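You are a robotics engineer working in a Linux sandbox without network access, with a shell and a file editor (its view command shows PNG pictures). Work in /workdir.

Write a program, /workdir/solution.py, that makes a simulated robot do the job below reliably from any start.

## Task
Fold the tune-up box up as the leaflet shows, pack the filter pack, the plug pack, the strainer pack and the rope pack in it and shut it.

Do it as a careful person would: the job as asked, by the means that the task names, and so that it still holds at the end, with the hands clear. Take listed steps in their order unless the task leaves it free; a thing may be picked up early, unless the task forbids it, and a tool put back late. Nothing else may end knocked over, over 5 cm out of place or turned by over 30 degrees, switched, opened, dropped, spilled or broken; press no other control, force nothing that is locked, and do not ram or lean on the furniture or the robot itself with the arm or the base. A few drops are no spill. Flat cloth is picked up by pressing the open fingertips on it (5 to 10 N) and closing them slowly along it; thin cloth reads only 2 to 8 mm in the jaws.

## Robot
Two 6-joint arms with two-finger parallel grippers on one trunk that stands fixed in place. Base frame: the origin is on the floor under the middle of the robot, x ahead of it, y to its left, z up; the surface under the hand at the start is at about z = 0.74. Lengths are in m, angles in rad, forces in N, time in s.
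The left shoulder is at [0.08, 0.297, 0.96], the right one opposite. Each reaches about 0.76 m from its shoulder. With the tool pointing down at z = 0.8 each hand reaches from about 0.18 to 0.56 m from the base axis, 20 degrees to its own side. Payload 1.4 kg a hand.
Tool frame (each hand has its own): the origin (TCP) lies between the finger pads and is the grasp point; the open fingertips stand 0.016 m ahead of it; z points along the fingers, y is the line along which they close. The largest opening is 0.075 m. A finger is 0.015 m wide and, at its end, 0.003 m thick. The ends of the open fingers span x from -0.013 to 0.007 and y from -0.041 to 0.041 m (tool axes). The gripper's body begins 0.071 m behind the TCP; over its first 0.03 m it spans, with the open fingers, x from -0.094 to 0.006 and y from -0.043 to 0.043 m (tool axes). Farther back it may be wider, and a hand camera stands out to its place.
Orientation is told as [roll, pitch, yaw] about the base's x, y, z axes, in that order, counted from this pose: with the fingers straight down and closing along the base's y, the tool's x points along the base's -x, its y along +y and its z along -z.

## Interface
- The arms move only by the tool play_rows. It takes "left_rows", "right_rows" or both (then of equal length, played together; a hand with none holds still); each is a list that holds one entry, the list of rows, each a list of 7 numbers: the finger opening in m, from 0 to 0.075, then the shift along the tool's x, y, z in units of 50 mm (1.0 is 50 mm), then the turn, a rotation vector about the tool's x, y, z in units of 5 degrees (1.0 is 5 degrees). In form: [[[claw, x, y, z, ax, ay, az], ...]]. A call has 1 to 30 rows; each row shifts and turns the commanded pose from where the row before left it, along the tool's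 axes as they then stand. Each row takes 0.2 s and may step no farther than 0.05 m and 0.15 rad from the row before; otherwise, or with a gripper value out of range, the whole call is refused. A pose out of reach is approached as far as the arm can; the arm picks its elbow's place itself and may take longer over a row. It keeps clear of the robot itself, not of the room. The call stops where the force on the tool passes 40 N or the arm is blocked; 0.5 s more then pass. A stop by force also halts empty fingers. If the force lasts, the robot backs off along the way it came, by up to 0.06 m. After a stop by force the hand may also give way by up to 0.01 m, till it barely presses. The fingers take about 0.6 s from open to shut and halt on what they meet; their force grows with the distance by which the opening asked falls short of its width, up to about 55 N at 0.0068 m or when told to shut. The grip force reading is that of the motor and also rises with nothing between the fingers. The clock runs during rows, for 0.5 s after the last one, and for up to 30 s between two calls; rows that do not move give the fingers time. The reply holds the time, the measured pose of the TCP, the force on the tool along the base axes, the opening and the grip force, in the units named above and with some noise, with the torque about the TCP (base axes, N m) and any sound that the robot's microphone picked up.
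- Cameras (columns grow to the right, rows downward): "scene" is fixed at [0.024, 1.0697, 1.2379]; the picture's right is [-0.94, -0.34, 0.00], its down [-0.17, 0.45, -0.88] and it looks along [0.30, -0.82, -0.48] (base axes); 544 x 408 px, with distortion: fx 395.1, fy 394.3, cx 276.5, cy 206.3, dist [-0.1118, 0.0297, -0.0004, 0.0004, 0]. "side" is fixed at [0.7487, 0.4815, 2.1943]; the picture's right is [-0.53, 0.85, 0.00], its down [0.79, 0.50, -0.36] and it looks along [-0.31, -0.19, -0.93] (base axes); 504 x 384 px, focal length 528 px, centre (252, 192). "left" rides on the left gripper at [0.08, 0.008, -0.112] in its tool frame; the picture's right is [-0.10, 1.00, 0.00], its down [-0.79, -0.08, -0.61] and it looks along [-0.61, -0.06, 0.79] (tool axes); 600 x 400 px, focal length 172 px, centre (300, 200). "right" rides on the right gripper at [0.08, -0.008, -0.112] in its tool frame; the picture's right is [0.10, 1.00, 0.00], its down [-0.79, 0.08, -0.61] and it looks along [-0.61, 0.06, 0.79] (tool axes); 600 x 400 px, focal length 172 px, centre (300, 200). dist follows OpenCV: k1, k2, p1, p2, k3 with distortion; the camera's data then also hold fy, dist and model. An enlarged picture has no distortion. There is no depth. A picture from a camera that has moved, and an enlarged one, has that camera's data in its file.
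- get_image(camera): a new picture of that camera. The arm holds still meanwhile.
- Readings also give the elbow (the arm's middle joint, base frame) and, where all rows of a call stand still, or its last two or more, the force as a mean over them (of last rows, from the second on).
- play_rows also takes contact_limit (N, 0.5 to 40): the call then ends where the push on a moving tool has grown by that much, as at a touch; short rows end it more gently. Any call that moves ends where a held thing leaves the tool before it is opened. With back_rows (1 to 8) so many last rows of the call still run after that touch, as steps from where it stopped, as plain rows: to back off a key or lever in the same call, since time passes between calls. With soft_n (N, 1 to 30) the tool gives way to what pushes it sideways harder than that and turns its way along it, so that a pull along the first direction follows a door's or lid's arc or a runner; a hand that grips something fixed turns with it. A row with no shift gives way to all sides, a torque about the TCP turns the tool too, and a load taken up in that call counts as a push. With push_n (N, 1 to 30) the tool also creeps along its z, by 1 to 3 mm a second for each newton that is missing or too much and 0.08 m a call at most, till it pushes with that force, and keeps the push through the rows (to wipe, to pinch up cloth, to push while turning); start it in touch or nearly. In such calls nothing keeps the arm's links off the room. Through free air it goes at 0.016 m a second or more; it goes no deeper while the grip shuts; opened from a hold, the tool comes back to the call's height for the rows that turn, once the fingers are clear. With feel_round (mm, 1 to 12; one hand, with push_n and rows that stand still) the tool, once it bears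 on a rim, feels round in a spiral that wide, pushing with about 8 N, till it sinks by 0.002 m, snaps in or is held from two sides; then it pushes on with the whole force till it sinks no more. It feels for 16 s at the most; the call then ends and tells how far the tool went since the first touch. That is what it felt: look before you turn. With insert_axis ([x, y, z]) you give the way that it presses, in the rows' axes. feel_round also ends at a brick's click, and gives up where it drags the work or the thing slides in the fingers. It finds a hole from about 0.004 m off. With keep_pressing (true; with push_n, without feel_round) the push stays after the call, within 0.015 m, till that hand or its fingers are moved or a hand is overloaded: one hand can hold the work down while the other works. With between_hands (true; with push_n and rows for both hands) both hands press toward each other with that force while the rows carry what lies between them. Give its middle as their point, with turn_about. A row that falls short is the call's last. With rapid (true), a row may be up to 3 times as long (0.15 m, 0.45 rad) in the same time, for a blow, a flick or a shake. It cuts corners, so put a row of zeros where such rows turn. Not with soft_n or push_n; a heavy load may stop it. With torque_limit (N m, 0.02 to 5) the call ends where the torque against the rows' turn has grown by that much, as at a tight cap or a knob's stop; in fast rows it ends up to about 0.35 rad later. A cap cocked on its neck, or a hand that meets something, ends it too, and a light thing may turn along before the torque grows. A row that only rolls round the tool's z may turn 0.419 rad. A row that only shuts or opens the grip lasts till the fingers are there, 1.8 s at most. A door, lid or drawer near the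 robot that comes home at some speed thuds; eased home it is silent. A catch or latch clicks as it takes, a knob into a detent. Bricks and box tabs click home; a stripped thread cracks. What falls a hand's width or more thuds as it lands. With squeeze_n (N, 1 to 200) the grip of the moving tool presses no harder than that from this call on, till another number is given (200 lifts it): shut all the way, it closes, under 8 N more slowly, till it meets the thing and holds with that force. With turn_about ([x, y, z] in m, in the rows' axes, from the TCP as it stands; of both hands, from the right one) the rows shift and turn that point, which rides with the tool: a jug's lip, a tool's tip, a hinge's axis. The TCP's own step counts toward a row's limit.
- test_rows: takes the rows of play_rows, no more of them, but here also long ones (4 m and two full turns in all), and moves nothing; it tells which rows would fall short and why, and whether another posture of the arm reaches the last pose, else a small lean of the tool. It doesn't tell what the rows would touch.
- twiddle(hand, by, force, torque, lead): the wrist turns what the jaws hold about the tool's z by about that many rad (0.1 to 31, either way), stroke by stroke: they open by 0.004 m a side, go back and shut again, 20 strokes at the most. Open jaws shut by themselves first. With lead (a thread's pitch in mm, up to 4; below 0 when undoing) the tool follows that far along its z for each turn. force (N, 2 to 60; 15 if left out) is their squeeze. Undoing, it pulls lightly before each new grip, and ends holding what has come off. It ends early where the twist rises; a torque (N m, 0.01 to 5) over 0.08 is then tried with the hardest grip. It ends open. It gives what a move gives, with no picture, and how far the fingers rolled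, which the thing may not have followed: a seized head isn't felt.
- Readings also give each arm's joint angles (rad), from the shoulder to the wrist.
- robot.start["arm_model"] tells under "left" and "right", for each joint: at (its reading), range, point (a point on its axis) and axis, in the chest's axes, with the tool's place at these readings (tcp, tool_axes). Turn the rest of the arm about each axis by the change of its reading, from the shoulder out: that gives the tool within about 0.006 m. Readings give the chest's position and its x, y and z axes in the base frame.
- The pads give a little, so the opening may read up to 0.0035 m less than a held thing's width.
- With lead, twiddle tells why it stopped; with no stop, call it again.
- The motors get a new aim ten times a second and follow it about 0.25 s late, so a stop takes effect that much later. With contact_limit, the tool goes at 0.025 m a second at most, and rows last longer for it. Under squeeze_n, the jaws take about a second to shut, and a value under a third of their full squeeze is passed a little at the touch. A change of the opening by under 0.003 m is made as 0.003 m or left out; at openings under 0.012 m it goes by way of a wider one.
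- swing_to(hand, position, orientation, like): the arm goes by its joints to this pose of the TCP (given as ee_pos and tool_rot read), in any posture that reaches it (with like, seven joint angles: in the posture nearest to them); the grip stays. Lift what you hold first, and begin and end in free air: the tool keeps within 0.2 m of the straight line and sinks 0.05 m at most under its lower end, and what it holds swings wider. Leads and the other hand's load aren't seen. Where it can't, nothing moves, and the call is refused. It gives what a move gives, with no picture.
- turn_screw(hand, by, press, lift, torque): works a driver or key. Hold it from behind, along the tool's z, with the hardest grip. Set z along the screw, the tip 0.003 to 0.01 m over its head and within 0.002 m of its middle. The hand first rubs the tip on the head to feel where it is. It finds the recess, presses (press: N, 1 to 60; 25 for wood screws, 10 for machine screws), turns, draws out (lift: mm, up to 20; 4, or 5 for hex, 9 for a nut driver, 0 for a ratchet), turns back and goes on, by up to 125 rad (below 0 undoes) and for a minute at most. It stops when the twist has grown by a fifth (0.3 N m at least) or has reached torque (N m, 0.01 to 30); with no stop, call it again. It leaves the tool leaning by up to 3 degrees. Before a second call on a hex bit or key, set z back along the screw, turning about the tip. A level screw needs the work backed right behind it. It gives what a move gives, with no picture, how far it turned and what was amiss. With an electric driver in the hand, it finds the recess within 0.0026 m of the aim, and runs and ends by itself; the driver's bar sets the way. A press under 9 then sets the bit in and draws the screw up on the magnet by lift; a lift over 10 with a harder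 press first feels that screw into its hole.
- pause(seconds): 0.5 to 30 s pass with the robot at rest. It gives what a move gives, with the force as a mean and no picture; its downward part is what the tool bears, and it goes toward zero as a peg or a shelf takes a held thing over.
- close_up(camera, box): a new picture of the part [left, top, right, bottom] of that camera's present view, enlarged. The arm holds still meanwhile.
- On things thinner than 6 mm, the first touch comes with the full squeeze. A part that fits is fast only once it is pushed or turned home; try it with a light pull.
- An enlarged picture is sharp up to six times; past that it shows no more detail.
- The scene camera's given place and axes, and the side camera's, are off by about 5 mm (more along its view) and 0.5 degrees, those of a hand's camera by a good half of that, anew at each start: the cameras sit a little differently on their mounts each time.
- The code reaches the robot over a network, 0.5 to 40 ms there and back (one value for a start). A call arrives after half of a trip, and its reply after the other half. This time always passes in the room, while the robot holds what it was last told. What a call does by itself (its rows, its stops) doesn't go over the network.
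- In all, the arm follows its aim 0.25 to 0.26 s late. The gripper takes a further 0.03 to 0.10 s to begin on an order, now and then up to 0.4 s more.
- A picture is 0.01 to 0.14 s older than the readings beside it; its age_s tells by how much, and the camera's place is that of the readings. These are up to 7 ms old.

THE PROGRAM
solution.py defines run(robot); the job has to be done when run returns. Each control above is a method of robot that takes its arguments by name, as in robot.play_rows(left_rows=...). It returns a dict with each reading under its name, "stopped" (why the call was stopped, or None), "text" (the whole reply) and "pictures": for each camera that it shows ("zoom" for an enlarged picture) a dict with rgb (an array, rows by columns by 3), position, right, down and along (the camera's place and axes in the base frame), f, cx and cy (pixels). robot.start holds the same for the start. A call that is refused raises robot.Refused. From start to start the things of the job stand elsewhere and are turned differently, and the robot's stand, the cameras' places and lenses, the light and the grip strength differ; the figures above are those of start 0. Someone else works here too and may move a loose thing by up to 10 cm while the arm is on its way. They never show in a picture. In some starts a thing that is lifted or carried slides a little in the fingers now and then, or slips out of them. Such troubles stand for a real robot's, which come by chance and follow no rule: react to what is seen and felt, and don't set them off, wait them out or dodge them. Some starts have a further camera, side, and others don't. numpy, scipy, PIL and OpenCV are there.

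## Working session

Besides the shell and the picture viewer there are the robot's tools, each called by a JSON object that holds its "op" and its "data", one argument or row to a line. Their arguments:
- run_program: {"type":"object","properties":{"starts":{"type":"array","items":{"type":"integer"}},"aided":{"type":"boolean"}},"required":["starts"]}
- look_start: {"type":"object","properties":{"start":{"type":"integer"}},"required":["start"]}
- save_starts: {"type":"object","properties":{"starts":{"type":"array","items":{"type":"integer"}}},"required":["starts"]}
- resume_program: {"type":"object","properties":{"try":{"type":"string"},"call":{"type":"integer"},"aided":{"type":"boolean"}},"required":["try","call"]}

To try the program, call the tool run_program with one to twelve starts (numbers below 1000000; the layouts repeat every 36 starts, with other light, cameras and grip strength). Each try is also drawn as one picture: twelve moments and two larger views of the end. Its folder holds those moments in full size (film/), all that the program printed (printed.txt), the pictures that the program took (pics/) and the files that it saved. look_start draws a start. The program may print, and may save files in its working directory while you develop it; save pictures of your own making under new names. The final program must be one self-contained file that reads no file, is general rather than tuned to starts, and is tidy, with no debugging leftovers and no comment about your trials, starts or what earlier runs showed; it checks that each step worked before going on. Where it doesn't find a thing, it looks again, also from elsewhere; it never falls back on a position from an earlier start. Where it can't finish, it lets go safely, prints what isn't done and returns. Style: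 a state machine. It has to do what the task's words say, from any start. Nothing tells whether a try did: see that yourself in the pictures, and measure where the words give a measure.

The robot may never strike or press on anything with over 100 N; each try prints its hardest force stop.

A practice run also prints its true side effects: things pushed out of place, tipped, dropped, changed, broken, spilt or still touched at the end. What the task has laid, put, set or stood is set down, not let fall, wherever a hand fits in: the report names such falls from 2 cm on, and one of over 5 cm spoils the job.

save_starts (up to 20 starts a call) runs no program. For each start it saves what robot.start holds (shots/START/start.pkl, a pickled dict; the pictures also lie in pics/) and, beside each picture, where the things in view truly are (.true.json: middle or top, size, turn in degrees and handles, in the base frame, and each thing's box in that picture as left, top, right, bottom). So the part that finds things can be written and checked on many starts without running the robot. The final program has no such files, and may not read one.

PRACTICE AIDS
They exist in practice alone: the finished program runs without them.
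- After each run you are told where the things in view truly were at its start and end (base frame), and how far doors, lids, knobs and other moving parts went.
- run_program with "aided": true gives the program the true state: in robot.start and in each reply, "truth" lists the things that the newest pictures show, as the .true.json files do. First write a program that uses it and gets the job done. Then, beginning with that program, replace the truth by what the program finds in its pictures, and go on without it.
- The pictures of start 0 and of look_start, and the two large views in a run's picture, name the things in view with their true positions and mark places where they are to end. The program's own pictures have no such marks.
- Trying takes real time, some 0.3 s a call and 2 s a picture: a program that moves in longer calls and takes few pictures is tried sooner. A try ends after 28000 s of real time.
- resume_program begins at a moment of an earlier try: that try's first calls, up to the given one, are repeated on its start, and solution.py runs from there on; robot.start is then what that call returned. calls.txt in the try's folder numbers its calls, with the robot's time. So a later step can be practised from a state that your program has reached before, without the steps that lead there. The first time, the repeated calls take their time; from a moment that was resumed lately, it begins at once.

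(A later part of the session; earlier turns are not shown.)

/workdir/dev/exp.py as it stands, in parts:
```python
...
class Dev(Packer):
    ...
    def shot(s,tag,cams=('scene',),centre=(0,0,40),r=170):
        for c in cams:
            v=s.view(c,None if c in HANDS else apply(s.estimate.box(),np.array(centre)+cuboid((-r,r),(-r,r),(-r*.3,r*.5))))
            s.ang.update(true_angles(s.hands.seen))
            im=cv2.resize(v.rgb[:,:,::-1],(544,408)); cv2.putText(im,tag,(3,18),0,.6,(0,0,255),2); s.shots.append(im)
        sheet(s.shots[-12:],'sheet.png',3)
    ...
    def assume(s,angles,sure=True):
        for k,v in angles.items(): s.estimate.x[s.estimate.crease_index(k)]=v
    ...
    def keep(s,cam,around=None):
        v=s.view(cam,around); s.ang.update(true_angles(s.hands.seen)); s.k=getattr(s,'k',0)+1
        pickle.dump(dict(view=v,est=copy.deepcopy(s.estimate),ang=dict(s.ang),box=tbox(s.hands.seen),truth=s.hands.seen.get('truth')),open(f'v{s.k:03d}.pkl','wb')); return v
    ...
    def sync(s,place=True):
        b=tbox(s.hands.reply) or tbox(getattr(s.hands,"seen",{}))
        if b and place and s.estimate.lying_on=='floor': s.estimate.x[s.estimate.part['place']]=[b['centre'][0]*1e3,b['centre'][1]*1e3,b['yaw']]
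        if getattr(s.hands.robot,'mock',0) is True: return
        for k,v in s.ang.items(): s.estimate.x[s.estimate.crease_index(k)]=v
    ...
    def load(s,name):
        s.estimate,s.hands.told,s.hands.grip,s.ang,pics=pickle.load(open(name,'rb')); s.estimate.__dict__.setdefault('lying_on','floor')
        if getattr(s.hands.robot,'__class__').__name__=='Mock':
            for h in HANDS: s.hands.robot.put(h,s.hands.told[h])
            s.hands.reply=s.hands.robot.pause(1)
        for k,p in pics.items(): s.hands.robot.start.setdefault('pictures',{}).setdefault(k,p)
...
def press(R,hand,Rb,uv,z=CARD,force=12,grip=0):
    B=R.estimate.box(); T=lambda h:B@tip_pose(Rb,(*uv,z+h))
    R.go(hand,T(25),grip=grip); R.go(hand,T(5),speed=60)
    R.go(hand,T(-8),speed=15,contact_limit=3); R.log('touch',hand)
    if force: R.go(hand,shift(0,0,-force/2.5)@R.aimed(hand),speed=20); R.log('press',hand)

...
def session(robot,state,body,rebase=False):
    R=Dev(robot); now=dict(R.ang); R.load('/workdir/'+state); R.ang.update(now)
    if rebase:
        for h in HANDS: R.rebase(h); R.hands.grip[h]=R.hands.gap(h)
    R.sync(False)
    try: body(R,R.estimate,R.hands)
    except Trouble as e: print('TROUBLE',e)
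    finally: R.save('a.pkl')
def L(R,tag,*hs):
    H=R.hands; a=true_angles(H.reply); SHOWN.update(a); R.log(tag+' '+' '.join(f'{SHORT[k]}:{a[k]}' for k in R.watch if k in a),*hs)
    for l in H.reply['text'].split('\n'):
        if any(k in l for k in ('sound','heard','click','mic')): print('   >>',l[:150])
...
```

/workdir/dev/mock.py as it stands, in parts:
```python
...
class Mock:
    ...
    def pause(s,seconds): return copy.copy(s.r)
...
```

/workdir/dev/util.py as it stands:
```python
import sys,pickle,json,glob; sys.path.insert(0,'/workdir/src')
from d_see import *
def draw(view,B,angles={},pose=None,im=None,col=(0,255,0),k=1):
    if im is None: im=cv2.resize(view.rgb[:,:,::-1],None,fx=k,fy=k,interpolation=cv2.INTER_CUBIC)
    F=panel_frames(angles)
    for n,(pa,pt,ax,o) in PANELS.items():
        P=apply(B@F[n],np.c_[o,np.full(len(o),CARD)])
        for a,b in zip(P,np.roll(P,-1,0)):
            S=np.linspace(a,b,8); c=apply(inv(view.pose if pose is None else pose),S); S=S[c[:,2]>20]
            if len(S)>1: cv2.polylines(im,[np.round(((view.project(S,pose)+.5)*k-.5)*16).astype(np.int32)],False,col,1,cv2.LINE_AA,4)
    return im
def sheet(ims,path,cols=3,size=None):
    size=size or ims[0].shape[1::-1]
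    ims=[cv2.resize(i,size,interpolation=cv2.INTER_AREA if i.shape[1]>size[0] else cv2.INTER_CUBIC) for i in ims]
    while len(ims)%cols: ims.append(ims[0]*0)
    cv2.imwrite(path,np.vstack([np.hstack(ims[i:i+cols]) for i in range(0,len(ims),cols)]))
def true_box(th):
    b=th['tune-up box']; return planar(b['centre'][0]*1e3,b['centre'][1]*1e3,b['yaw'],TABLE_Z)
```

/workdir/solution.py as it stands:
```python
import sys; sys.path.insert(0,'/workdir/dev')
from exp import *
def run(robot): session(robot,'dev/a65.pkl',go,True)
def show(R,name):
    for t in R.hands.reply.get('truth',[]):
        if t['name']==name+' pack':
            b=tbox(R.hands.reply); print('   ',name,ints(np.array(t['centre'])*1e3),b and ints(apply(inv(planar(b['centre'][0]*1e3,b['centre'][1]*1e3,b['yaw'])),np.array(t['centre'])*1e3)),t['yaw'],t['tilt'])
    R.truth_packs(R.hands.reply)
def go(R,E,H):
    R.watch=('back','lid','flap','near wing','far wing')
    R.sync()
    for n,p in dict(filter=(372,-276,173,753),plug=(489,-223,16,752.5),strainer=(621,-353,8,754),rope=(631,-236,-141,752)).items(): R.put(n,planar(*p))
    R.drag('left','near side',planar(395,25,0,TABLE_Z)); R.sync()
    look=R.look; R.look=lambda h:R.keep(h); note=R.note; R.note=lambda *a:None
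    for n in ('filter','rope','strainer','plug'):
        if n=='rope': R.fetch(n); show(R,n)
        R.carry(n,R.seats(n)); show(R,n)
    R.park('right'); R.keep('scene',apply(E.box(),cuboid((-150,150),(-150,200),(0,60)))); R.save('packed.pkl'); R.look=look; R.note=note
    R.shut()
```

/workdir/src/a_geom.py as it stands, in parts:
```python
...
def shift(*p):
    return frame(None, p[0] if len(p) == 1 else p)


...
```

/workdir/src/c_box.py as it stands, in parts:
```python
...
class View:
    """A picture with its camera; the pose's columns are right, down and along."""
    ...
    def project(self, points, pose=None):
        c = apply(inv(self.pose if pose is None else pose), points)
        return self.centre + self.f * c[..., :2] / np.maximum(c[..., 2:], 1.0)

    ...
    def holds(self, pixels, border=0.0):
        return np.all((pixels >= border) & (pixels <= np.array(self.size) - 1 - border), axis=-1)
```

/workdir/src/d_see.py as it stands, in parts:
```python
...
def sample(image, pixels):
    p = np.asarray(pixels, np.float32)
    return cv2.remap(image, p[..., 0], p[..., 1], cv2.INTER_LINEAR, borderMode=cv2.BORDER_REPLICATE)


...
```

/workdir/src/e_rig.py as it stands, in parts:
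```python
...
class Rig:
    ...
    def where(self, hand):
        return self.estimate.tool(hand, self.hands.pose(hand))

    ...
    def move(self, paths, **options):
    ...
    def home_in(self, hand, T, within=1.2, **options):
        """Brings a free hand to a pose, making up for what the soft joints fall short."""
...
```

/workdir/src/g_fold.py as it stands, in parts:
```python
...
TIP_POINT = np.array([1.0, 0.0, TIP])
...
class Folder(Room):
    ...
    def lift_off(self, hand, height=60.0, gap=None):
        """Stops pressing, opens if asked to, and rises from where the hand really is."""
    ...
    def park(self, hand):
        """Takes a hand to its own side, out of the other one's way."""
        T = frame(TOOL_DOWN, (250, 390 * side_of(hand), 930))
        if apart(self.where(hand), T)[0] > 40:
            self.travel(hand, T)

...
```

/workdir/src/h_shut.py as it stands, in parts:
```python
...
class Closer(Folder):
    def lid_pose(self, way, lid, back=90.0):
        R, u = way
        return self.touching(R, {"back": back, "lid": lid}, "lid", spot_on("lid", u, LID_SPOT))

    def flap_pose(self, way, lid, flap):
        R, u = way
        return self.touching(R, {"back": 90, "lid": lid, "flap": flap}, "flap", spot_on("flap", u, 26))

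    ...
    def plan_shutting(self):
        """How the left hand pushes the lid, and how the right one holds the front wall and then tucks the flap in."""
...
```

{"op": "resume_program", "data": {
  "try": "065_start21",
  "call": 1146,
  "aided": true
}}

```text
start 21: the program ran to its end; ended at 2287 s after 114 calls; force stops 0; side effects: kit box lid is still touched; kit plug was dropped, not set down; plug pack was let fall 6 cm into its place; picture: runs/073_start21/film.png
truly, at the start (base frame, m): tune-up box middle [0.462, 0.039, 0.741], turned -1.0 degrees; filter pack middle [0.372, -0.276, 0.753], turned 173.0 degrees; tune-up box inside top [0.462, 0.041, 0.743], turned -1.0 degrees; plug pack middle [0.489, -0.223, 0.752], turned 16.0 degrees; strainer pack middle [0.621, -0.353, 0.754], turned 8.0 degrees; rope pack middle [0.631, -0.236, 0.752], turned -141.0 degrees; tune-up box left side middle [0.339, 0.042, 0.741], turned to 0.0 degrees (shut 90.0, open 0.0); tune-up box left front ear middle [0.337, -0.071, 0.741], turned to -0.0 degrees (shut 90.0, open 0.0); tune-up box left back ear middle [0.341, 0.154, 0.741], turned to 0.0 degrees (shut 90.0, open 0.0); tune-up box front wall middle [0.46, -0.074, 0.741], turned to -0.0 degrees (shut 90.0, open 0.0); tune-up box back wall middle [0.464, 0.153, 0.741], turned to -0.0 degrees (shut 90.0, open 0.0); tune-up box wall top middle [0.459, -0.104, 0.741], turned to -0.0 degrees (shut 90.0, open 0.0); tune-up box left lid wing middle [0.354, 0.266, 0.741], turned to 0.0 degrees (shut 90.0, open 0.0); tune-up box inner wall middle [0.459, -0.133, 0.741], turned to -0.0 degrees (shut 90.0, open 0.0); tune-up box lid middle [0.466, 0.261, 0.741], turned to 0.0 degrees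 (shut 90.0, open 0.0); tune-up box right side middle [0.585, 0.037, 0.741], turned to 0.0 degrees (shut 90.0, open 0.0)
truly, at the end (base frame, m): tune-up box middle [0.397, 0.021, 0.741], turned 0.0 degrees; filter pack middle [0.431, -0.007, 0.756], turned 180.0 degrees; tune-up box inside top [0.397, 0.022, 0.743], turned 0.0 degrees; plug pack middle [0.493, -0.215, 0.752], turned 3.0 degrees; strainer pack middle [0.36, 0.068, 0.757], turned 1.0 degrees; rope pack middle [0.436, 0.06, 0.755], turned -180.0 degrees; tune-up box lid flap middle [0.397, -0.047, 0.837], turned to 90.2 degrees (shut 90.0, open 0.0); tune-up box wall top middle [0.397, -0.063, 0.795], turned to 80.2 degrees (shut 90.0, open 0.0); tune-up box lid middle [0.397, 0.036, 0.826], turned to 71.8 degrees (shut 90.0, open 0.0); tune-up box front wall middle [0.397, -0.066, 0.768], turned to 89.6 degrees (shut 90.0, open 0.0); tune-up box inner wall middle [0.397, -0.059, 0.77], turned to 98.9 degrees (shut 90.0, open 0.0); tune-up box left lid wing middle [0.306, 0.025, 0.808], turned to 92.6 degrees (shut 90.0, open 0.0); tune-up box right lid wing middle [0.489, 0.025, 0.808], turned to 91.5 degrees (shut 90.0, open 0.0); tune-up box left side middle [0.301, 0.021, 0.768], turned to 90.3 degrees (shut 90.0, open 0.0); tune-up box right side middle [0.494, 0.02, 0.768], turned to 89.5 degrees (shut 90.0, open 0.0); tune-up box back wall middle [0.397, 0.109, 0.768], turned to 85.3 degrees (shut 90.0, open 0.0)
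truly, parts that move: tune-up box left side turns from 90 (shut) to 0 (open) degrees: 0 at the start, 0 to 90.5 on the way, 90.3 at the end; tune-up box left front ear turns from 90 (shut) to 0 (open) degrees: -0 at the start, -0 to 89.7 on the way, 89.7 at the end; tune-up box left back ear turns from 90 (shut) to 0 (open) degrees: 0 at the start, 0 to 86.7 on the way, 86.7 at the end; tune-up box front wall turns from 90 (shut) to 0 (open) degrees: -0 at the start, -0 to 90.1 on the way, 89.6 at the end; tune-up box back wall turns from 90 (shut) to 0 (open) degrees: -0 at the start, -0 to 90.5 on the way, 85.3 at the end; tune-up box wall top turns from 90 (shut) to 0 (open) degrees: -0 at the start, -0 to 80.3 on the way, 80.2 at the end; tune-up box left lid wing turns from 90 (shut) to 0 (open) degrees: 0 at the start, 0 to 92.6 on the way, 92.6 at the end; tune-up box inner wall turns from 90 (shut) to 0 (open) degrees: -0 at the start, -0 to 98.9 on the way, 98.9 at the end
best take hold of the blank: 15.0
  look l 0.96 d= [ 1.   2.  -1.5] err [-0.6 -2.5 -0.5]
2097s gripped F=90 R=80 I=99 B=36 nS=90 nFE=90 nBE=87 nW=93 fS=89 fBE=84 box=397,68,-1 | l -97,-40,27 F=1,-1,1 g=2.4/27N
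2099s dragged  box=396,26,0 | l -98,-82,27 F=0,3,1 g=2.4/27N
2102s after  box=396,25,0
    filter 429,-3,756 33,-28,756 180.0 0
    rope 504,-292,752 108,-317,752 -140.0 0
    rope 435,63,755 39,38,755 -180.0 0
    strainer 359,72,757 -37,47,757 0.0 0
   !! stopped in row 4 (right hand): the held thing left the tool; the commanded pose is now the []
    plug 493,-215,752 97,-240,752 3.0 0
best shut the lid: 14.7
left [-0.  -0.5 -0.9] cam [-0.5 -0.7  0.4] u 0; right [-0.   0.7 -0.7] cam [-1.  0.  0.] u 0
  look r 0.74 d= [ 1.8  0.2 -0.3] err [-1.4 -0.  -0.2]
2236s holding T=89 fFE=90 box=396,27,0 | r -1,-79,56 F=3,-2,10 g=0.0/40N
  look l 0.87 d= [-1.3 -4.6  2.9] err [-2.1  0.5 -0.7]
2249s down L:67.5 T:89.1 nW:92.6 fW:91.5  box=396,27,0 | l -1,-37,110 F=0,1,2 g=0.0/37N
  look r 0.55 d= [-0.1 -0.8 -0.5] err [-2.6  1.2 -0.2]
2252s ready L:67.6 T:89.1 nW:92.6 fW:91.5  box=396,27,0 | r 0,-79,98 F=0,0,1 g=0.0/40N
2254s tuck 67 100 L:67.6 T:96.8 nW:92.6 fW:91.5  box=396,27,0 | l -1,-37,110 F=-1,0,1 g=0.0/36N | r 0,-74,92 F=-2,-1,0 g=0.0/40N
2255s tuck 68 116 L:68.9 T:108.1 nW:92.6 fW:91.5  box=396,27,0 | l -1,-38,108 F=-1,2,1 g=0.0/36N | r 0,-69,88 F=-2,-3,2 g=0.0/41N
2256s tuck 73 116 L:74.3 T:109.3 nW:92.6 fW:91.5  box=396,27,0 | l -1,-41,99 F=0,1,2 g=0.0/36N | r 0,-70,75 F=1,-1,1 g=0.0/40N
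2257s tuck 78 112 L:79.0 T:108.7 nW:92.6 fW:91.5  box=396,27,0 | l -1,-45,88 F=-1,1,1 g=0.0/36N | r 1,-73,61 F=-1,-1,1 g=0.0/40N
2259s away B:89.9 L:79.0 T:96.3 nW:92.6 fW:91.5  box=396,27,0 | l -1,-45,88 F=-1,1,1 g=0.0/37N
2260s press 82 B:90.4 L:82.5 T:95.6 nW:92.6 fW:91.5  box=396,27,0 | l -1,-47,79 F=1,1,1 g=0.0/36N
2261s press 86 B:90.5 L:86.4 T:93.3 nW:92.6 fW:91.5  box=396,27,0 | l -1,-49,71 F=1,1,2 g=0.0/36N
2262s press 90 B:90.5 L:90.5 T:89.9 nW:92.6 fW:91.5  box=396,27,0 | l -1,-49,62 F=-1,1,2 g=0.0/36N
2263s press 93 B:90.5 L:91.9 T:89.8 nW:92.6 fW:91.5  box=396,26,0 | l 0,-50,58 F=-1,3,5 g=0.0/36N
2264s press 96 B:90.5 L:91.9 T:89.7 nW:92.6 fW:91.5  box=397,21,0 | l 1,-55,57 F=0,3,9 g=0.0/36N
2266s off B:85.3 L:72.0 T:90.2 nW:92.6 fW:91.5  box=397,21,0 | l 0,-56,120 F=1,-1,-2 g=0.0/36N
2287s later B:85.3 L:71.8 T:90.2 nW:92.6 fW:91.5  box=397,21,0 | l 0,-56,120 F=0,0,-1 g=0.0/36N
```

```bash
cd /workdir; ls dev/*.png *.png 2>/dev/null | head -30; grep -l -i leaflet runs/*/solution.py | head; ls runs | head -8
```

```text
003_start4
004_start4
005_start2
006_start2
007_start21
007_start3
008_start3
008_start39
```

```bash
cd /workdir; ls runs/003_start4 runs/003_start4/pics runs/005_start2 runs/005_start2/pics | head -60; ls /tmp/*.png | head -40; cat runs/003_start4/solution.py | head -40
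```

```text
runs/003_start4:
calls.txt
film
film.png
pics
printed.txt
solution.py

runs/003_start4/pics:
000_left.json
000_left.png
000_right.json
000_right.png
000_scene.json
000_scene.png
000_side.json
000_side.png
002_left.json
002_left.png
004_left.json
004_left.png
005_zoom.json
005_zoom.png
006_zoom.json
006_zoom.png
007_zoom.json
007_zoom.png
008_zoom.json
008_zoom.png

runs/005_start2:
calls.txt
film
film.png
pics
printed.txt
solution.py

runs/005_start2/pics:
000_left.json
000_left.png
000_right.json
000_right.png
000_scene.json
000_scene.png
000_side.json
000_side.png
003_zoom.json
003_zoom.png
006_zoom.json
006_zoom.png
010_zoom.json
010_zoom.png
import numpy as np
from scipy.spatial.transform import Rotation as Rot
def run(robot):
    print([m for m in dir(robot) if not m.startswith('_')])
    print(robot.start.keys())
    import json
    print(json.dumps(robot.start.get('truth'),default=str))
    r=robot.swing_to(hand='left',position=[0.45,0.15,0.98],orientation=[0,-0.6,0])
    print(r['text'])
    r=robot.get_image(camera='left')
    print(r['text'])
    r=robot.swing_to(hand='left',position=[0.45,0.15,0.98],orientation=[0,-0.3,0])
    print(r['text'])
    r=robot.get_image(camera='left')
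    r=robot.close_up(camera='scene',box=[10,100,130,200])
    print(r['text'])
    print({k:v for k,v in r['pictures']['zoom'].items() if k!='rgb'}, r['pictures']['zoom']['rgb'].shape)
    r=robot.close_up(camera='scene',box=[100,100,240,210])
    r=robot.close_up(camera='scene',box=[40,180,240,300])
    r=robot.close_up(camera='side',box=[150,100,400,330])ls: cannot access '/tmp/*.png': No such file or directory
```

```bash
cd /workdir; python3 - <<'E'
import cv2,glob,numpy as np
fs=['runs/003_start4/pics/005_zoom.png','runs/003_start4/pics/006_zoom.png']+sorted(glob.glob('runs/005_start2/pics/0*_zoom.png'))+sorted(glob.glob('runs/004_start4/pics/0*_zoom.png'))+sorted(glob.glob('runs/006_start2/pics/0*_zoom.png'))
for f in fs: print(f,cv2.imread(f).shape)
ims=[cv2.resize(cv2.imread(f),(320,240)) for f in fs][:15]
while len(ims)%5: ims.append(ims[0]*0)
cv2.imwrite('/tmp/a.png',np.vstack([np.hstack(ims[i:i+5]) for i in range(0,len(ims),5)]))
E
```

```text
runs/003_start4/pics/005_zoom.png (410, 544, 3)
runs/003_start4/pics/006_zoom.png (410, 544, 3)
runs/005_start2/pics/003_zoom.png (410, 544, 3)
runs/005_start2/pics/006_zoom.png (410, 544, 3)
runs/005_start2/pics/010_zoom.png (410, 544, 3)
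runs/004_start4/pics/003_zoom.png (400, 600, 3)
runs/004_start4/pics/004_zoom.png (400, 600, 3)
runs/004_start4/pics/005_zoom.png (400, 600, 3)
runs/004_start4/pics/006_zoom.png (400, 600, 3)
runs/004_start4/pics/007_zoom.png (400, 600, 3)
runs/004_start4/pics/008_zoom.png (400, 600, 3)
runs/004_start4/pics/009_zoom.png (400, 600, 3)
runs/004_start4/pics/010_zoom.png (400, 600, 3)
runs/004_start4/pics/013_zoom.png (400, 600, 3)
runs/004_start4/pics/014_zoom.png (400, 600, 3)
runs/006_start2/pics/002_zoom.png (384, 504, 3)
runs/006_start2/pics/003_zoom.png (384, 504, 3)
runs/006_start2/pics/004_zoom.png (384, 504, 3)
```

View /tmp/a.png

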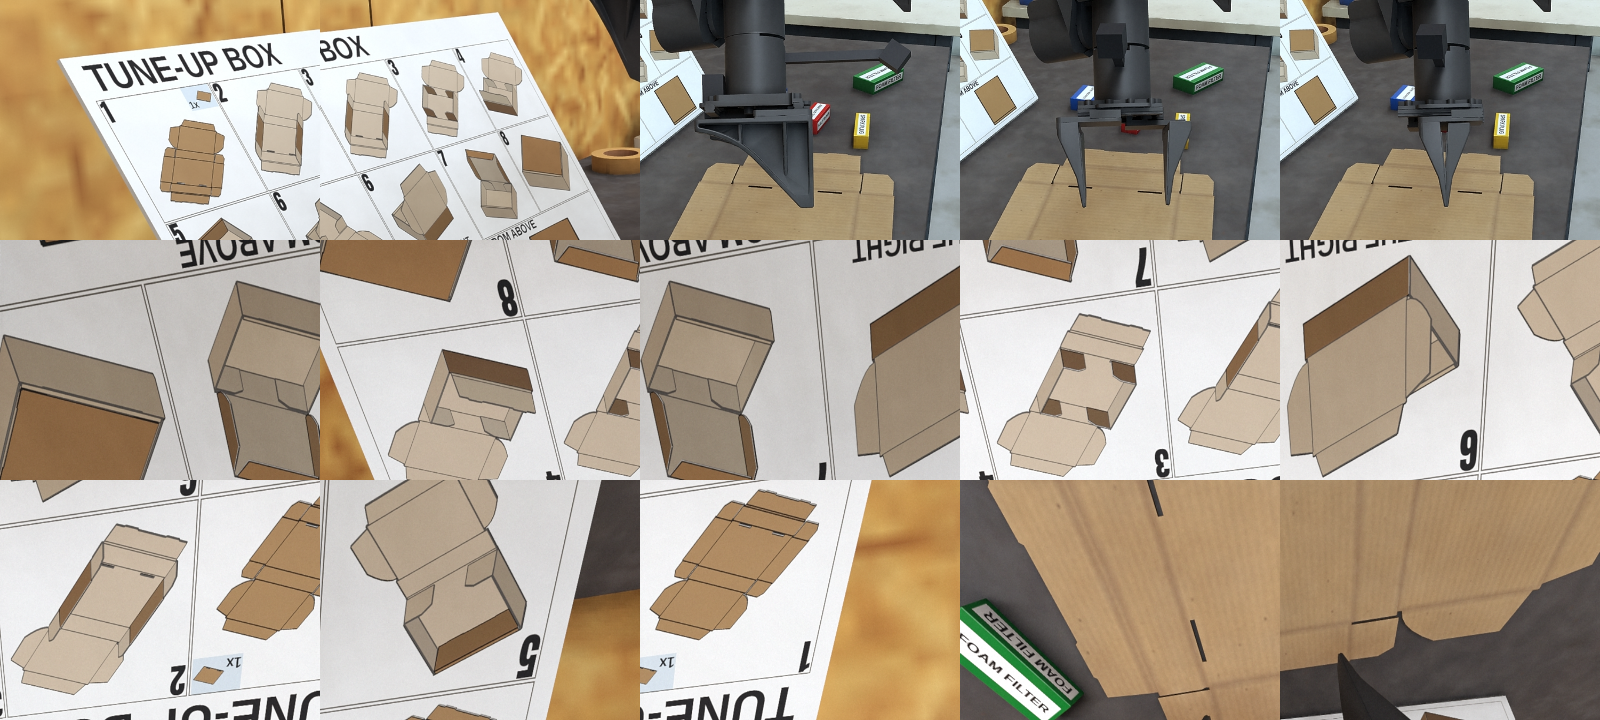

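```bash
cd /workdir; cp runs/073_start21/a.pkl dev/a73.pkl; cp runs/073_start21/packed.pkl dev/p73.pkl; tail -32 runs/073_start21/calls.txt | tr '\n' ';'
cat > solution.py <<'E'
import sys; sys.path.insert(0,'/workdir/dev')
from exp import *
def run(robot): session(robot,'dev/a73.pkl',go,True)
def go(R,E,H):
    R.watch=('back','lid','flap','near wing','far wing','ridge','near back ear')
    R.sync(); h='left'
    R0=R.where(h)[:3,:3]
    for f in (6,10,14,18,22,26,30):
        R.press(h,R0,TIP_POINT,f); R.L(f'press {f}',h)
    H.pause(10); R.L('held',h)
    R.lift_off(h); R.L('off',h); H.pause(5); R.L('later',h)
    R.park('left')
E
```

```text
1229 2227.0 s close_up;1230 2230.7 s play_rows;1231 2230.7 s get_image;1232 2232.1 s play_rows;1233 2233.0 s play_rows;1234 2234.1 s play_rows;1235 2235.0 s play_rows;1236 2236.1 s play_rows;1237 2239.7 s play_rows;1238 2239.7 s get_image;1239 2246.5 s play_rows;1240 2248.2 s play_rows;1241 2249.1 s play_rows;1242 2251.1 s play_rows;1243 2251.1 s get_image;1244 2252.4 s play_rows;1245 2253.5 s play_rows;1246 2254.6 s play_rows;1247 2256.0 s play_rows;1248 2257.3 s play_rows;1249 2257.3 s close_up;1250 2258.7 s play_rows;1251 2259.8 s play_rows;1252 2260.9 s play_rows;1253 2262.0 s play_rows;1254 2263.1 s play_rows;1255 2264.2 s play_rows;1256 2264.3 s close_up;1257 2265.2 s play_rows;1258 2266.3 s play_rows;1259 2286.8 s pause;1260 2286.8 s close_up;
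```

{"op": "resume_program", "data": {
  "try": "073_start21",
  "call": 1254,
  "aided": true
}}

```text
start 21: the program ran to its end; ended at 2294 s after 12 calls; force stops 0; side effects: none; picture: runs/074_start21/film.png
truly, at the start (base frame, m): tune-up box middle [0.462, 0.039, 0.741], turned -1.0 degrees; filter pack middle [0.372, -0.276, 0.753], turned 173.0 degrees; tune-up box inside top [0.462, 0.041, 0.743], turned -1.0 degrees; plug pack middle [0.489, -0.223, 0.752], turned 16.0 degrees; strainer pack middle [0.621, -0.353, 0.754], turned 8.0 degrees; rope pack middle [0.631, -0.236, 0.752], turned -141.0 degrees; tune-up box left side middle [0.339, 0.042, 0.741], turned to 0.0 degrees (shut 90.0, open 0.0); tune-up box left front ear middle [0.337, -0.071, 0.741], turned to -0.0 degrees (shut 90.0, open 0.0); tune-up box left back ear middle [0.341, 0.154, 0.741], turned to 0.0 degrees (shut 90.0, open 0.0); tune-up box front wall middle [0.46, -0.074, 0.741], turned to -0.0 degrees (shut 90.0, open 0.0); tune-up box back wall middle [0.464, 0.153, 0.741], turned to -0.0 degrees (shut 90.0, open 0.0); tune-up box wall top middle [0.459, -0.104, 0.741], turned to -0.0 degrees (shut 90.0, open 0.0); tune-up box left lid wing middle [0.354, 0.266, 0.741], turned to 0.0 degrees (shut 90.0, open 0.0); tune-up box inner wall middle [0.459, -0.133, 0.741], turned to -0.0 degrees (shut 90.0, open 0.0); tune-up box lid middle [0.466, 0.261, 0.741], turned to 0.0 degrees (shut 90.0, open 0.0); tune-up box right side middle [0.585, 0.037, 0.741], turned to 0.0 degrees (shut 90.0, open 0.0)
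truly, at the end (base frame, m): tune-up box middle [0.395, 0.022, 0.741], turned -1.0 degrees; filter pack middle [0.428, -0.006, 0.756], turned 179.0 degrees; tune-up box inside top [0.396, 0.024, 0.743], turned -1.0 degrees; plug pack middle [0.339, -0.004, 0.755], turned 90.0 degrees; strainer pack middle [0.36, 0.07, 0.757], turned 0.0 degrees; rope pack middle [0.434, 0.061, 0.755], turned -179.0 degrees; tune-up box wall top middle [0.395, -0.061, 0.795], turned to 80.2 degrees (shut 90.0, open 0.0); tune-up box front wall middle [0.395, -0.065, 0.768], turned to 89.6 degrees (shut 90.0, open 0.0); tune-up box inner wall middle [0.395, -0.058, 0.77], turned to 98.9 degrees (shut 90.0, open 0.0); tune-up box left front ear middle [0.328, -0.061, 0.768], turned to 89.6 degrees (shut 90.0, open 0.0); tune-up box right side middle [0.492, 0.021, 0.768], turned to 89.5 degrees (shut 90.0, open 0.0); tune-up box left side middle [0.299, 0.023, 0.768], turned to 90.3 degrees (shut 90.0, open 0.0); tune-up box lid flap middle [0.396, 0.067, 0.93], turned to 90.1 degrees (shut 90.0, open 0.0); tune-up box right lid wing middle [0.488, 0.093, 0.857], turned to 91.4 degrees (shut 90.0, open 0.0); tune-up box lid middle [0.396, 0.115, 0.861], turned to 56.5 degrees (shut 90.0, open 0.0); tune-up box left lid wing middle [0.305, 0.095, 0.857], turned to 92.6 degrees (shut 90.0, open 0.0)
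truly, parts that move: tune-up box left side turns from 90 (shut) to 0 (open) degrees: 0 at the start, 0 to 90.5 on the way, 90.3 at the end; tune-up box left front ear turns from 90 (shut) to 0 (open) degrees: -0 at the start, -0 to 89.7 on the way, 89.6 at the end; tune-up box left back ear turns from 90 (shut) to 0 (open) degrees: 0 at the start, 0 to 86.7 on the way, 86.7 at the end; tune-up box front wall turns from 90 (shut) to 0 (open) degrees: -0 at the start, -0 to 90.2 on the way, 89.6 at the end; tune-up box back wall turns from 90 (shut) to 0 (open) degrees: -0 at the start, -0 to 36.1 on the way, 35.9 at the end; tune-up box wall top turns from 90 (shut) to 0 (open) degrees: -0 at the start, -0 to 80.3 on the way, 80.2 at the end; tune-up box left lid wing turns from 90 (shut) to 0 (open) degrees: 0 at the start, 0 to 92.6 on the way, 92.6 at the end; tune-up box inner wall turns from 90 (shut) to 0 (open) degrees: -0 at the start, -0 to 98.9 on the way, 98.9 at the end
2264s press 6 L:91.9 T:89.8 nW:92.6 fW:91.5 R:80.2  box=396,24,0 | l -3,-46,56 F=-1,2,10 g=0.0/36N
2264s press 10 L:91.9 T:89.8 nW:92.6 fW:91.5 R:80.2  box=396,24,0 | l -4,-45,55 F=-2,1,13 g=0.0/37N
2265s press 14 L:91.9 T:89.8 nW:92.6 fW:91.5 R:80.2  box=396,24,0 | l -5,-45,54 F=0,1,17 g=0.0/36N
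2266s press 18 L:91.9 T:89.7 nW:92.6 fW:91.5 R:80.2  box=396,24,0 | l -6,-44,53 F=2,2,19 g=0.0/36N
2267s press 22 L:91.9 T:89.7 nW:92.6 fW:91.5 R:80.2  box=396,24,0 | l -8,-43,51 F=2,2,23 g=0.0/36N
2268s press 26 L:91.9 T:89.7 nW:92.6 fW:91.5 R:80.2  box=396,24,0 | l -10,-42,48 F=0,0,25 g=0.0/36N
2269s press 30 L:91.9 T:89.6 nW:92.6 fW:91.5 R:80.2  box=396,24,0 | l -11,-41,45 F=-1,2,28 g=0.0/37N
2280s held L:91.9 T:89.4 nW:92.6 fW:91.5 R:80.2  box=396,24,0 | l -11,-41,45 F=-1,2,29 g=0.0/36N
2282s off L:76.3 T:90.4 nW:92.6 fW:91.5 R:80.2  box=395,22,-1 | l -11,-41,103 F=2,0,0 g=0.0/37N
2288s later L:76.2 T:90.1 nW:92.6 fW:91.5 R:80.2  box=395,22,-1 | l -10,-41,104 F=0,0,-1 g=0.0/36N
```

```bash
cd /workdir; cat > solution.py <<'E'
import sys; sys.path.insert(0,'/workdir/dev')
from exp import *
import h_shut
def run(robot): session(robot,'dev/a73.pkl',go,True)
def go(R,E,H):
    R.watch=('back','lid','flap','near wing','far wing','near back ear')
    R.sync(); h='left'
    R.assume({'back':36,'lid':56}); push,tuck=R.plan_shutting(); R.assume({'back':90,'lid':67})
    R.go('right',R.where('right')@shift(0,0,-30))
    for lid in (74,78,82,83):
        R.go(h,R.lid_pose(push,lid),speed=25,settle=1); R.L(f'bend {lid}',h)
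    H.pause(3)
    R.go(h,R.lid_pose(push,70),R.lid_pose(push,62),speed=40,settle=1); R.L('back',h); R.keep('right'); R.sync()
    R.home_in('right',R.flap_pose(tuck,62,50),within=2)
    for lid,flap in ((62,80),(64,100),(67,112),(68,116),(73,116),(78,112)):
        R.move({"left": [R.lid_pose(push, lid)], "right": [R.flap_pose(tuck, lid, flap)]}, speed=25, settle=1); R.L(f"tuck {lid} {flap}", "left", "right")
    R.go("right", R.where("right") @ shift(0, 0, -50), speed=80)
    for lid in (82,86,90,93):
        R.go(h,R.lid_pose(push,lid),speed=25,settle=1); R.L(f'press {lid}',h)
    R.press(h,push[0],TIP_POINT,12); R.L('home',h)
    R.lift_off(h,100); R.L('off',h); H.pause(10); R.L('later',h)
    R.shot('end')
E
python3 dev/mock.py | tail -2
```

```text
21s later   | l -8,-31,136 F=0,0,0 g=74.9/0N
calls 21
```

{"op": "resume_program", "data": {
  "try": "073_start21",
  "call": 1243,
  "aided": true
}}

```text
start 21: the program ran to its end; ended at 2292 s after 26 calls; force stops 0; side effects: kit box lid is still touched; picture: runs/075_start21/film.png
truly, at the start (base frame, m): tune-up box middle [0.462, 0.039, 0.741], turned -1.0 degrees; filter pack middle [0.372, -0.276, 0.753], turned 173.0 degrees; tune-up box inside top [0.462, 0.041, 0.743], turned -1.0 degrees; plug pack middle [0.489, -0.223, 0.752], turned 16.0 degrees; strainer pack middle [0.621, -0.353, 0.754], turned 8.0 degrees; rope pack middle [0.631, -0.236, 0.752], turned -141.0 degrees; tune-up box left side middle [0.339, 0.042, 0.741], turned to 0.0 degrees (shut 90.0, open 0.0); tune-up box left front ear middle [0.337, -0.071, 0.741], turned to -0.0 degrees (shut 90.0, open 0.0); tune-up box left back ear middle [0.341, 0.154, 0.741], turned to 0.0 degrees (shut 90.0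, open 0.0); tune-up box front wall middle [0.46, -0.074, 0.741], turned to -0.0 degrees (shut 90.0, open 0.0); tune-up box back wall middle [0.464, 0.153, 0.741], turned to -0.0 degrees (shut 90.0, open 0.0); tune-up box wall top middle [0.459, -0.104, 0.741], turned to -0.0 degrees (shut 90.0, open 0.0); tune-up box left lid wing middle [0.354, 0.266, 0.741], turned to 0.0 degrees (shut 90.0, open 0.0); tune-up box inner wall middle [0.459, -0.133, 0.741], turned to -0.0 degrees (shut 90.0, open 0.0); tune-up box lid middle [0.466, 0.261, 0.741], turned to 0.0 degrees (shut 90.0, open 0.0); tune-up box right side middle [0.585, 0.037, 0.741], turned to 0.0 degrees (shut 90.0, open 0.0)
truly, at the end (base frame, m): tune-up box middle [0.404, 0.008, 0.741], turned -2.0 degrees; filter pack middle [0.436, -0.022, 0.756], turned 178.0 degrees; tune-up box inside top [0.404, 0.01, 0.743], turned -2.0 degrees; plug pack middle [0.346, -0.016, 0.755], turned 88.0 degrees; strainer pack middle [0.369, 0.057, 0.757], turned -2.0 degrees; rope pack middle [0.444, 0.046, 0.755], turned 179.0 degrees; tune-up box lid flap middle [0.402, -0.042, 0.874], turned to 90.2 degrees (shut 90.0, open 0.0); tune-up box wall top middle [0.4, -0.076, 0.795], turned to 80.2 degrees (shut 90.0, open 0.0); tune-up box front wall middle [0.4, -0.079, 0.768], turned to 89.6 degrees (shut 90.0, open 0.0); tune-up box inner wall middle [0.4, -0.072, 0.77], turned to 98.9 degrees (shut 90.0, open 0.0); tune-up box lid middle [0.405, 0.036, 0.843], turned to 60.6 degrees (shut 90.0, open 0.0); tune-up box left front ear middle [0.333, -0.073, 0.768], turned to 89.6 degrees (shut 90.0, open 0.0); tune-up box right lid wing middle [0.496, 0.017, 0.829], turned to 91.0 degrees (shut 90.0, open 0.0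); tune-up box left lid wing middle [0.313, 0.025, 0.829], turned to 92.6 degrees (shut 90.0, open 0.0); tune-up box right side middle [0.5, 0.004, 0.768], turned to 89.6 degrees (shut 90.0, open 0.0); tune-up box left side middle [0.307, 0.012, 0.768], turned to 90.3 degrees (shut 90.0, open 0.0)
truly, parts that move: tune-up box left side turns from 90 (shut) to 0 (open) degrees: 0 at the start, 0 to 90.5 on the way, 90.3 at the end; tune-up box left front ear turns from 90 (shut) to 0 (open) degrees: -0 at the start, -0 to 89.9 on the way, 89.6 at the end; tune-up box left back ear turns from 90 (shut) to 0 (open) degrees: 0 at the start, 0 to 86.7 on the way, 86.7 at the end; tune-up box front wall turns from 90 (shut) to 0 (open) degrees: -0 at the start, -0 to 90.4 on the way, 89.6 at the end; tune-up box back wall turns from 90 (shut) to 0 (open) degrees: -0 at the start, -0 to 84.5 on the way, 84.5 at the end; tune-up box wall top turns from 90 (shut) to 0 (open) degrees: -0 at the start, -0 to 80.3 on the way, 80.2 at the end; tune-up box left lid wing turns from 90 (shut) to 0 (open) degrees: 0 at the start, 0 to 92.6 on the way, 92.6 at the end; tune-up box inner wall turns from 90 (shut) to 0 (open) degrees: -0 at the start, -0 to 98.9 on the way, 98.9 at the end
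best shut the lid: 14.7
2253s bend 74 L:73.3 T:89.0 nW:92.6 fW:91.5  box=398,21,0 | l 0,-44,98 F=-2,3,4 g=0.0/36N
2254s bend 78 L:73.3 T:88.7 nW:92.6 fW:91.5  box=401,14,-1 | l 3,-51,97 F=-1,3,9 g=0.0/36N
2256s bend 82 L:79.5 T:71.0 nW:92.6 fW:91.5  box=404,8,-2 | l 4,-54,84 F=1,0,2 g=0.0/36N
2256s bend 83 L:80.5 T:68.1 nW:92.6 fW:91.5  box=404,8,-2 | l 4,-53,82 F=1,0,3 g=0.0/36N
2262s back B:84.5 L:67.7 T:73.2 nW:92.6 fW:91.5  box=404,8,-2 | l 1,-34,119 F=2,-1,0 g=0.0/36N
2266s tuck 62 80 L:67.8 T:73.2 nW:92.6 fW:91.5  box=404,8,-2 | l 1,-32,119 F=-2,2,0 g=0.0/36N | r 0,-75,112 F=-1,0,1 g=0.0/37N
2267s tuck 64 100 L:70.8 T:84.6 nW:92.6 fW:91.5  box=404,8,-2 | l 1,-34,116 F=0,1,0 g=0.0/36N | r 1,-71,102 F=-1,-1,1 g=0.0/36N
2268s tuck 67 112 L:73.3 T:97.0 nW:92.6 fW:91.2  box=404,8,-2 | l 1,-37,110 F=0,1,2 g=0.0/36N | r 1,-69,91 F=1,-2,2 g=0.0/36N
2269s tuck 68 116 L:74.0 T:98.3 nW:92.6 fW:91.2  box=404,8,-2 | l 1,-38,109 F=0,1,1 g=0.0/36N | r 1,-69,88 F=0,-1,1 g=0.0/36N
2270s tuck 73 116 L:78.3 T:103.3 nW:92.6 fW:91.0  box=404,8,-2 | l 1,-42,98 F=1,1,1 g=0.0/36N | r 1,-70,75 F=0,1,1 g=0.0/36N
2272s tuck 78 112 L:83.0 T:102.7 nW:92.6 fW:91.0  box=404,8,-2 | l 1,-45,87 F=-1,1,2 g=0.0/36N | r 1,-74,60 F=-2,-1,1 g=0.0/37N
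2274s press 82 L:85.4 T:92.5 nW:92.6 fW:91.0  box=404,8,-2 | l 1,-48,78 F=0,1,2 g=0.0/36N
2275s press 86 L:89.0 T:90.5 nW:92.6 fW:91.0  box=404,8,-2 | l 1,-49,70 F=0,1,2 g=0.0/36N
2276s press 90 L:91.3 T:89.9 nW:92.6 fW:91.0  box=404,8,-2 | l 1,-50,61 F=0,1,2 g=0.0/37N
2278s press 93 L:91.8 T:90.3 nW:92.6 fW:91.0  box=404,8,-2 | l 1,-51,58 F=-2,2,5 g=0.0/36N
2279s home L:91.9 T:90.2 nW:92.6 fW:91.0  box=404,8,-2 | l 0,-50,55 F=0,1,12 g=0.0/36N
2281s off L:61.0 T:90.2 nW:92.6 fW:91.0  box=404,8,-2 | l 2,-51,157 F=0,0,-1 g=0.0/36N
2292s later L:60.6 T:90.2 nW:92.6 fW:91.0  box=404,8,-2 | l 2,-52,157 F=1,-1,0 g=0.0/36N
```

```bash
cd /workdir; cat dev/layouts.py dev/util.py dev/feas3.py; ls dev/shots 2>/dev/null | head -3; ls shots | wc -l; ls shots/0 shots/0/pics; python3 - <<'E'
import pickle
print([ (s,'side' in pickle.load(open(f'/workdir/shots/{s}/start.pkl','rb'))['pictures']) for s in range(36)])
E
```

```text
import sys; sys.path.insert(0,'/workdir/dev')
from exp import *
import json,glob
def layout(s):
    th={}
    for f in glob.glob(f'/workdir/shots/{s}/pics/*.true.json'):
        for t in json.load(open(f))['things']: th[t['name']]=t
    return th
if __name__=='__main__':
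    ims=[]; k=.26
    def px(p): return np.int32(np.c_[(750-p[:,1])*k,(900-p[:,0])*k])
    names=set()
    for s in range(36):
        th=layout(s); im=np.full((220,330,3),255,np.uint8); B=true_box(th); names|={(n,tuple(t.get('size',()))) for n,t in th.items() if not n.startswith('tune-up box ')}
        for n,(a,b,c,o) in PANELS.items(): cv2.polylines(im,[px(apply(B,np.c_[o,0*o[:,0]]))],True,(40,90,150))
        for n,c in (('filter',(0,150,0)),('plug',(0,200,220)),('strainer',(0,0,255)),('rope',(255,0,0))):
            t=th.get(n+' pack')
            if t: cv2.fillPoly(im,[px(apply(planar(t['centre'][0]*1e3,t['centre'][1]*1e3,t['yaw']),np.array([(-1,-1,0),(1,-1,0),(1,1,0),(-1,1,0)])*np.array(t['size'])*500))],c)
        for y in (300,-300): cv2.circle(im,tuple(px(np.array([[60,y]]))[0].tolist()),int(550*k),(200,200,200))
        cv2.drawMarker(im,tuple(px(np.array([[400,50]]))[0].tolist()),(0,0,0),0,8)
        cv2.putText(im,str(s),(2,14),0,.5,(0,0,0)); im[0]=0; im[:,0]=0; ims.append(im)
    sheet(ims,'/workdir/view/v.png',6); print(names)
import sys,pickle,json,glob; sys.path.insert(0,'/workdir/src')
from d_see import *
def draw(view,B,angles={},pose=None,im=None,col=(0,255,0),k=1):
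    if im is None: im=cv2.resize(view.rgb[:,:,::-1],None,fx=k,fy=k,interpolation=cv2.INTER_CUBIC)
    F=panel_frames(angles)
    for n,(pa,pt,ax,o) in PANELS.items():
        P=apply(B@F[n],np.c_[o,np.full(len(o),CARD)])
        for a,b in zip(P,np.roll(P,-1,0)):
            S=np.linspace(a,b,8); c=apply(inv(view.pose if pose is None else pose),S); S=S[c[:,2]>20]
            if len(S)>1: cv2.polylines(im,[np.round(((view.project(S,pose)+.5)*k-.5)*16).astype(np.int32)],False,col,1,cv2.LINE_AA,4)
    return im
def sheet(ims,path,cols=3,size=None):
    size=size or ims[0].shape[1::-1]
    ims=[cv2.resize(i,size,interpolation=cv2.INTER_AREA if i.shape[1]>size[0] else cv2.INTER_CUBIC) for i in ims]
    while len(ims)%cols: ims.append(ims[0]*0)
    cv2.imwrite(path,np.vstack([np.hstack(ims[i:i+cols]) for i in range(0,len(ims),cols)]))
def true_box(th):
    b=th['tune-up box']; return planar(b['centre'][0]*1e3,b['centre'][1]*1e3,b['yaw'],TABLE_Z)
import sys; sys.path.insert(0,'/workdir/dev')
from layouts import *
bad=0
for s in range(36):
    th=layout(s); row=[]
    for n in PACK_SIZES:
        t=th.get(n+' pack')
        if not t: row.append(n+' unseen'); continue
        P=planar(t['centre'][0]*1e3,t['centre'][1]*1e3,t['yaw'],t['centre'][2]*1e3); half=half_size(n)
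        best={}
        for roll in (0,10,20,30,40):
          for hand,side,pitch,sg in itertools.product(HANDS,(-1,1),range(-36,61,12),(-1,1)):
            g=tip_pose(rot(X,sg*roll)@aim(-Z,side*X)@rot(Y,pitch),(0,0,17-half[2]),(-3,0,6))
            m=min(posture(hand,shift(0,0,h)@P@g)[1] for h in (0,60))
            if m>5: best.setdefault(roll,[]).append((abs(pitch),hand[0],pitch))
          if best: break
        r=min(best) if best else None
        if r!=0 or min(best[0])[0]>12: row.append(f"{n}({ints(P[:2,3])},{t['yaw']:.0f}) roll {r} {min(best[r])[1:] if best else ''}")
        bad+=r!=0
    if row: print(s,'; '.join(row))
print(bad)
36
shots/0:
pics
start.pkl

shots/0/pics:
000_left.json
000_left.png
000_left.true.json
000_right.json
000_right.png
000_right.true.json
000_scene.json
000_scene.png
000_scene.true.json
000_side.json
000_side.png
000_side.true.json
[(0, True), (1, True), (2, True), (3, True), (4, True), (5, True), (6, True), (7, True), (8, True), (9, True), (10, True), (11, True), (12, True), (13, True), (14, True), (15, True), (16, True), (17, True), (18, True), (19, True), (20, True), (21, True), (22, True), (23, True), (24, True), (25, True), (26, True), (27, True), (28, True), (29, True), (30, True), (31, True), (32, True), (33, True), (34, True), (35, True)]
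```

```bash
cd /workdir; cat > dev/tops.py <<'E'
import sys; sys.path.insert(0,'/workdir/dev')
from layouts import *
cam=sys.argv[1]; ss=[int(a) for a in sys.argv[2:]]; ims=[]; k=.3
for s in ss:
    v=View(cam,pickle.load(open(f'/workdir/shots/{s}/start.pkl','rb'))['pictures'][cam])
    r,c=np.mgrid[0:270,0:430]; P=np.stack([950-r/k,750-c/k,0*r+740.],-1)
    im=sample(v.rgb[:,:,::-1].copy(),v.project(P)); im[~v.holds(v.project(P))]=0
    im=np.uint8(255*(im/255.)**.7)
    for x in (200,300,400): cv2.line(im,(0,int((950-x)*k)),(12,int((950-x)*k)),(0,0,255)); cv2.line(im,(418,int((950-x)*k)),(430,int((950-x)*k)),(0,0,255))
    cv2.drawMarker(im,(int((750-25)*k),int((950-395)*k)),(0,255,0),0,8)
    cv2.putText(im,str(s),(2,14),0,.5,(0,255,255)); ims.append(im)
sheet(ims,'/tmp/a.png',4)
E
python3 dev/tops.py side 0 1 2 3 4 5 6 7 8 9 10 11 12 13 14 15 16 17 18 19
```

```text
(no output)
```

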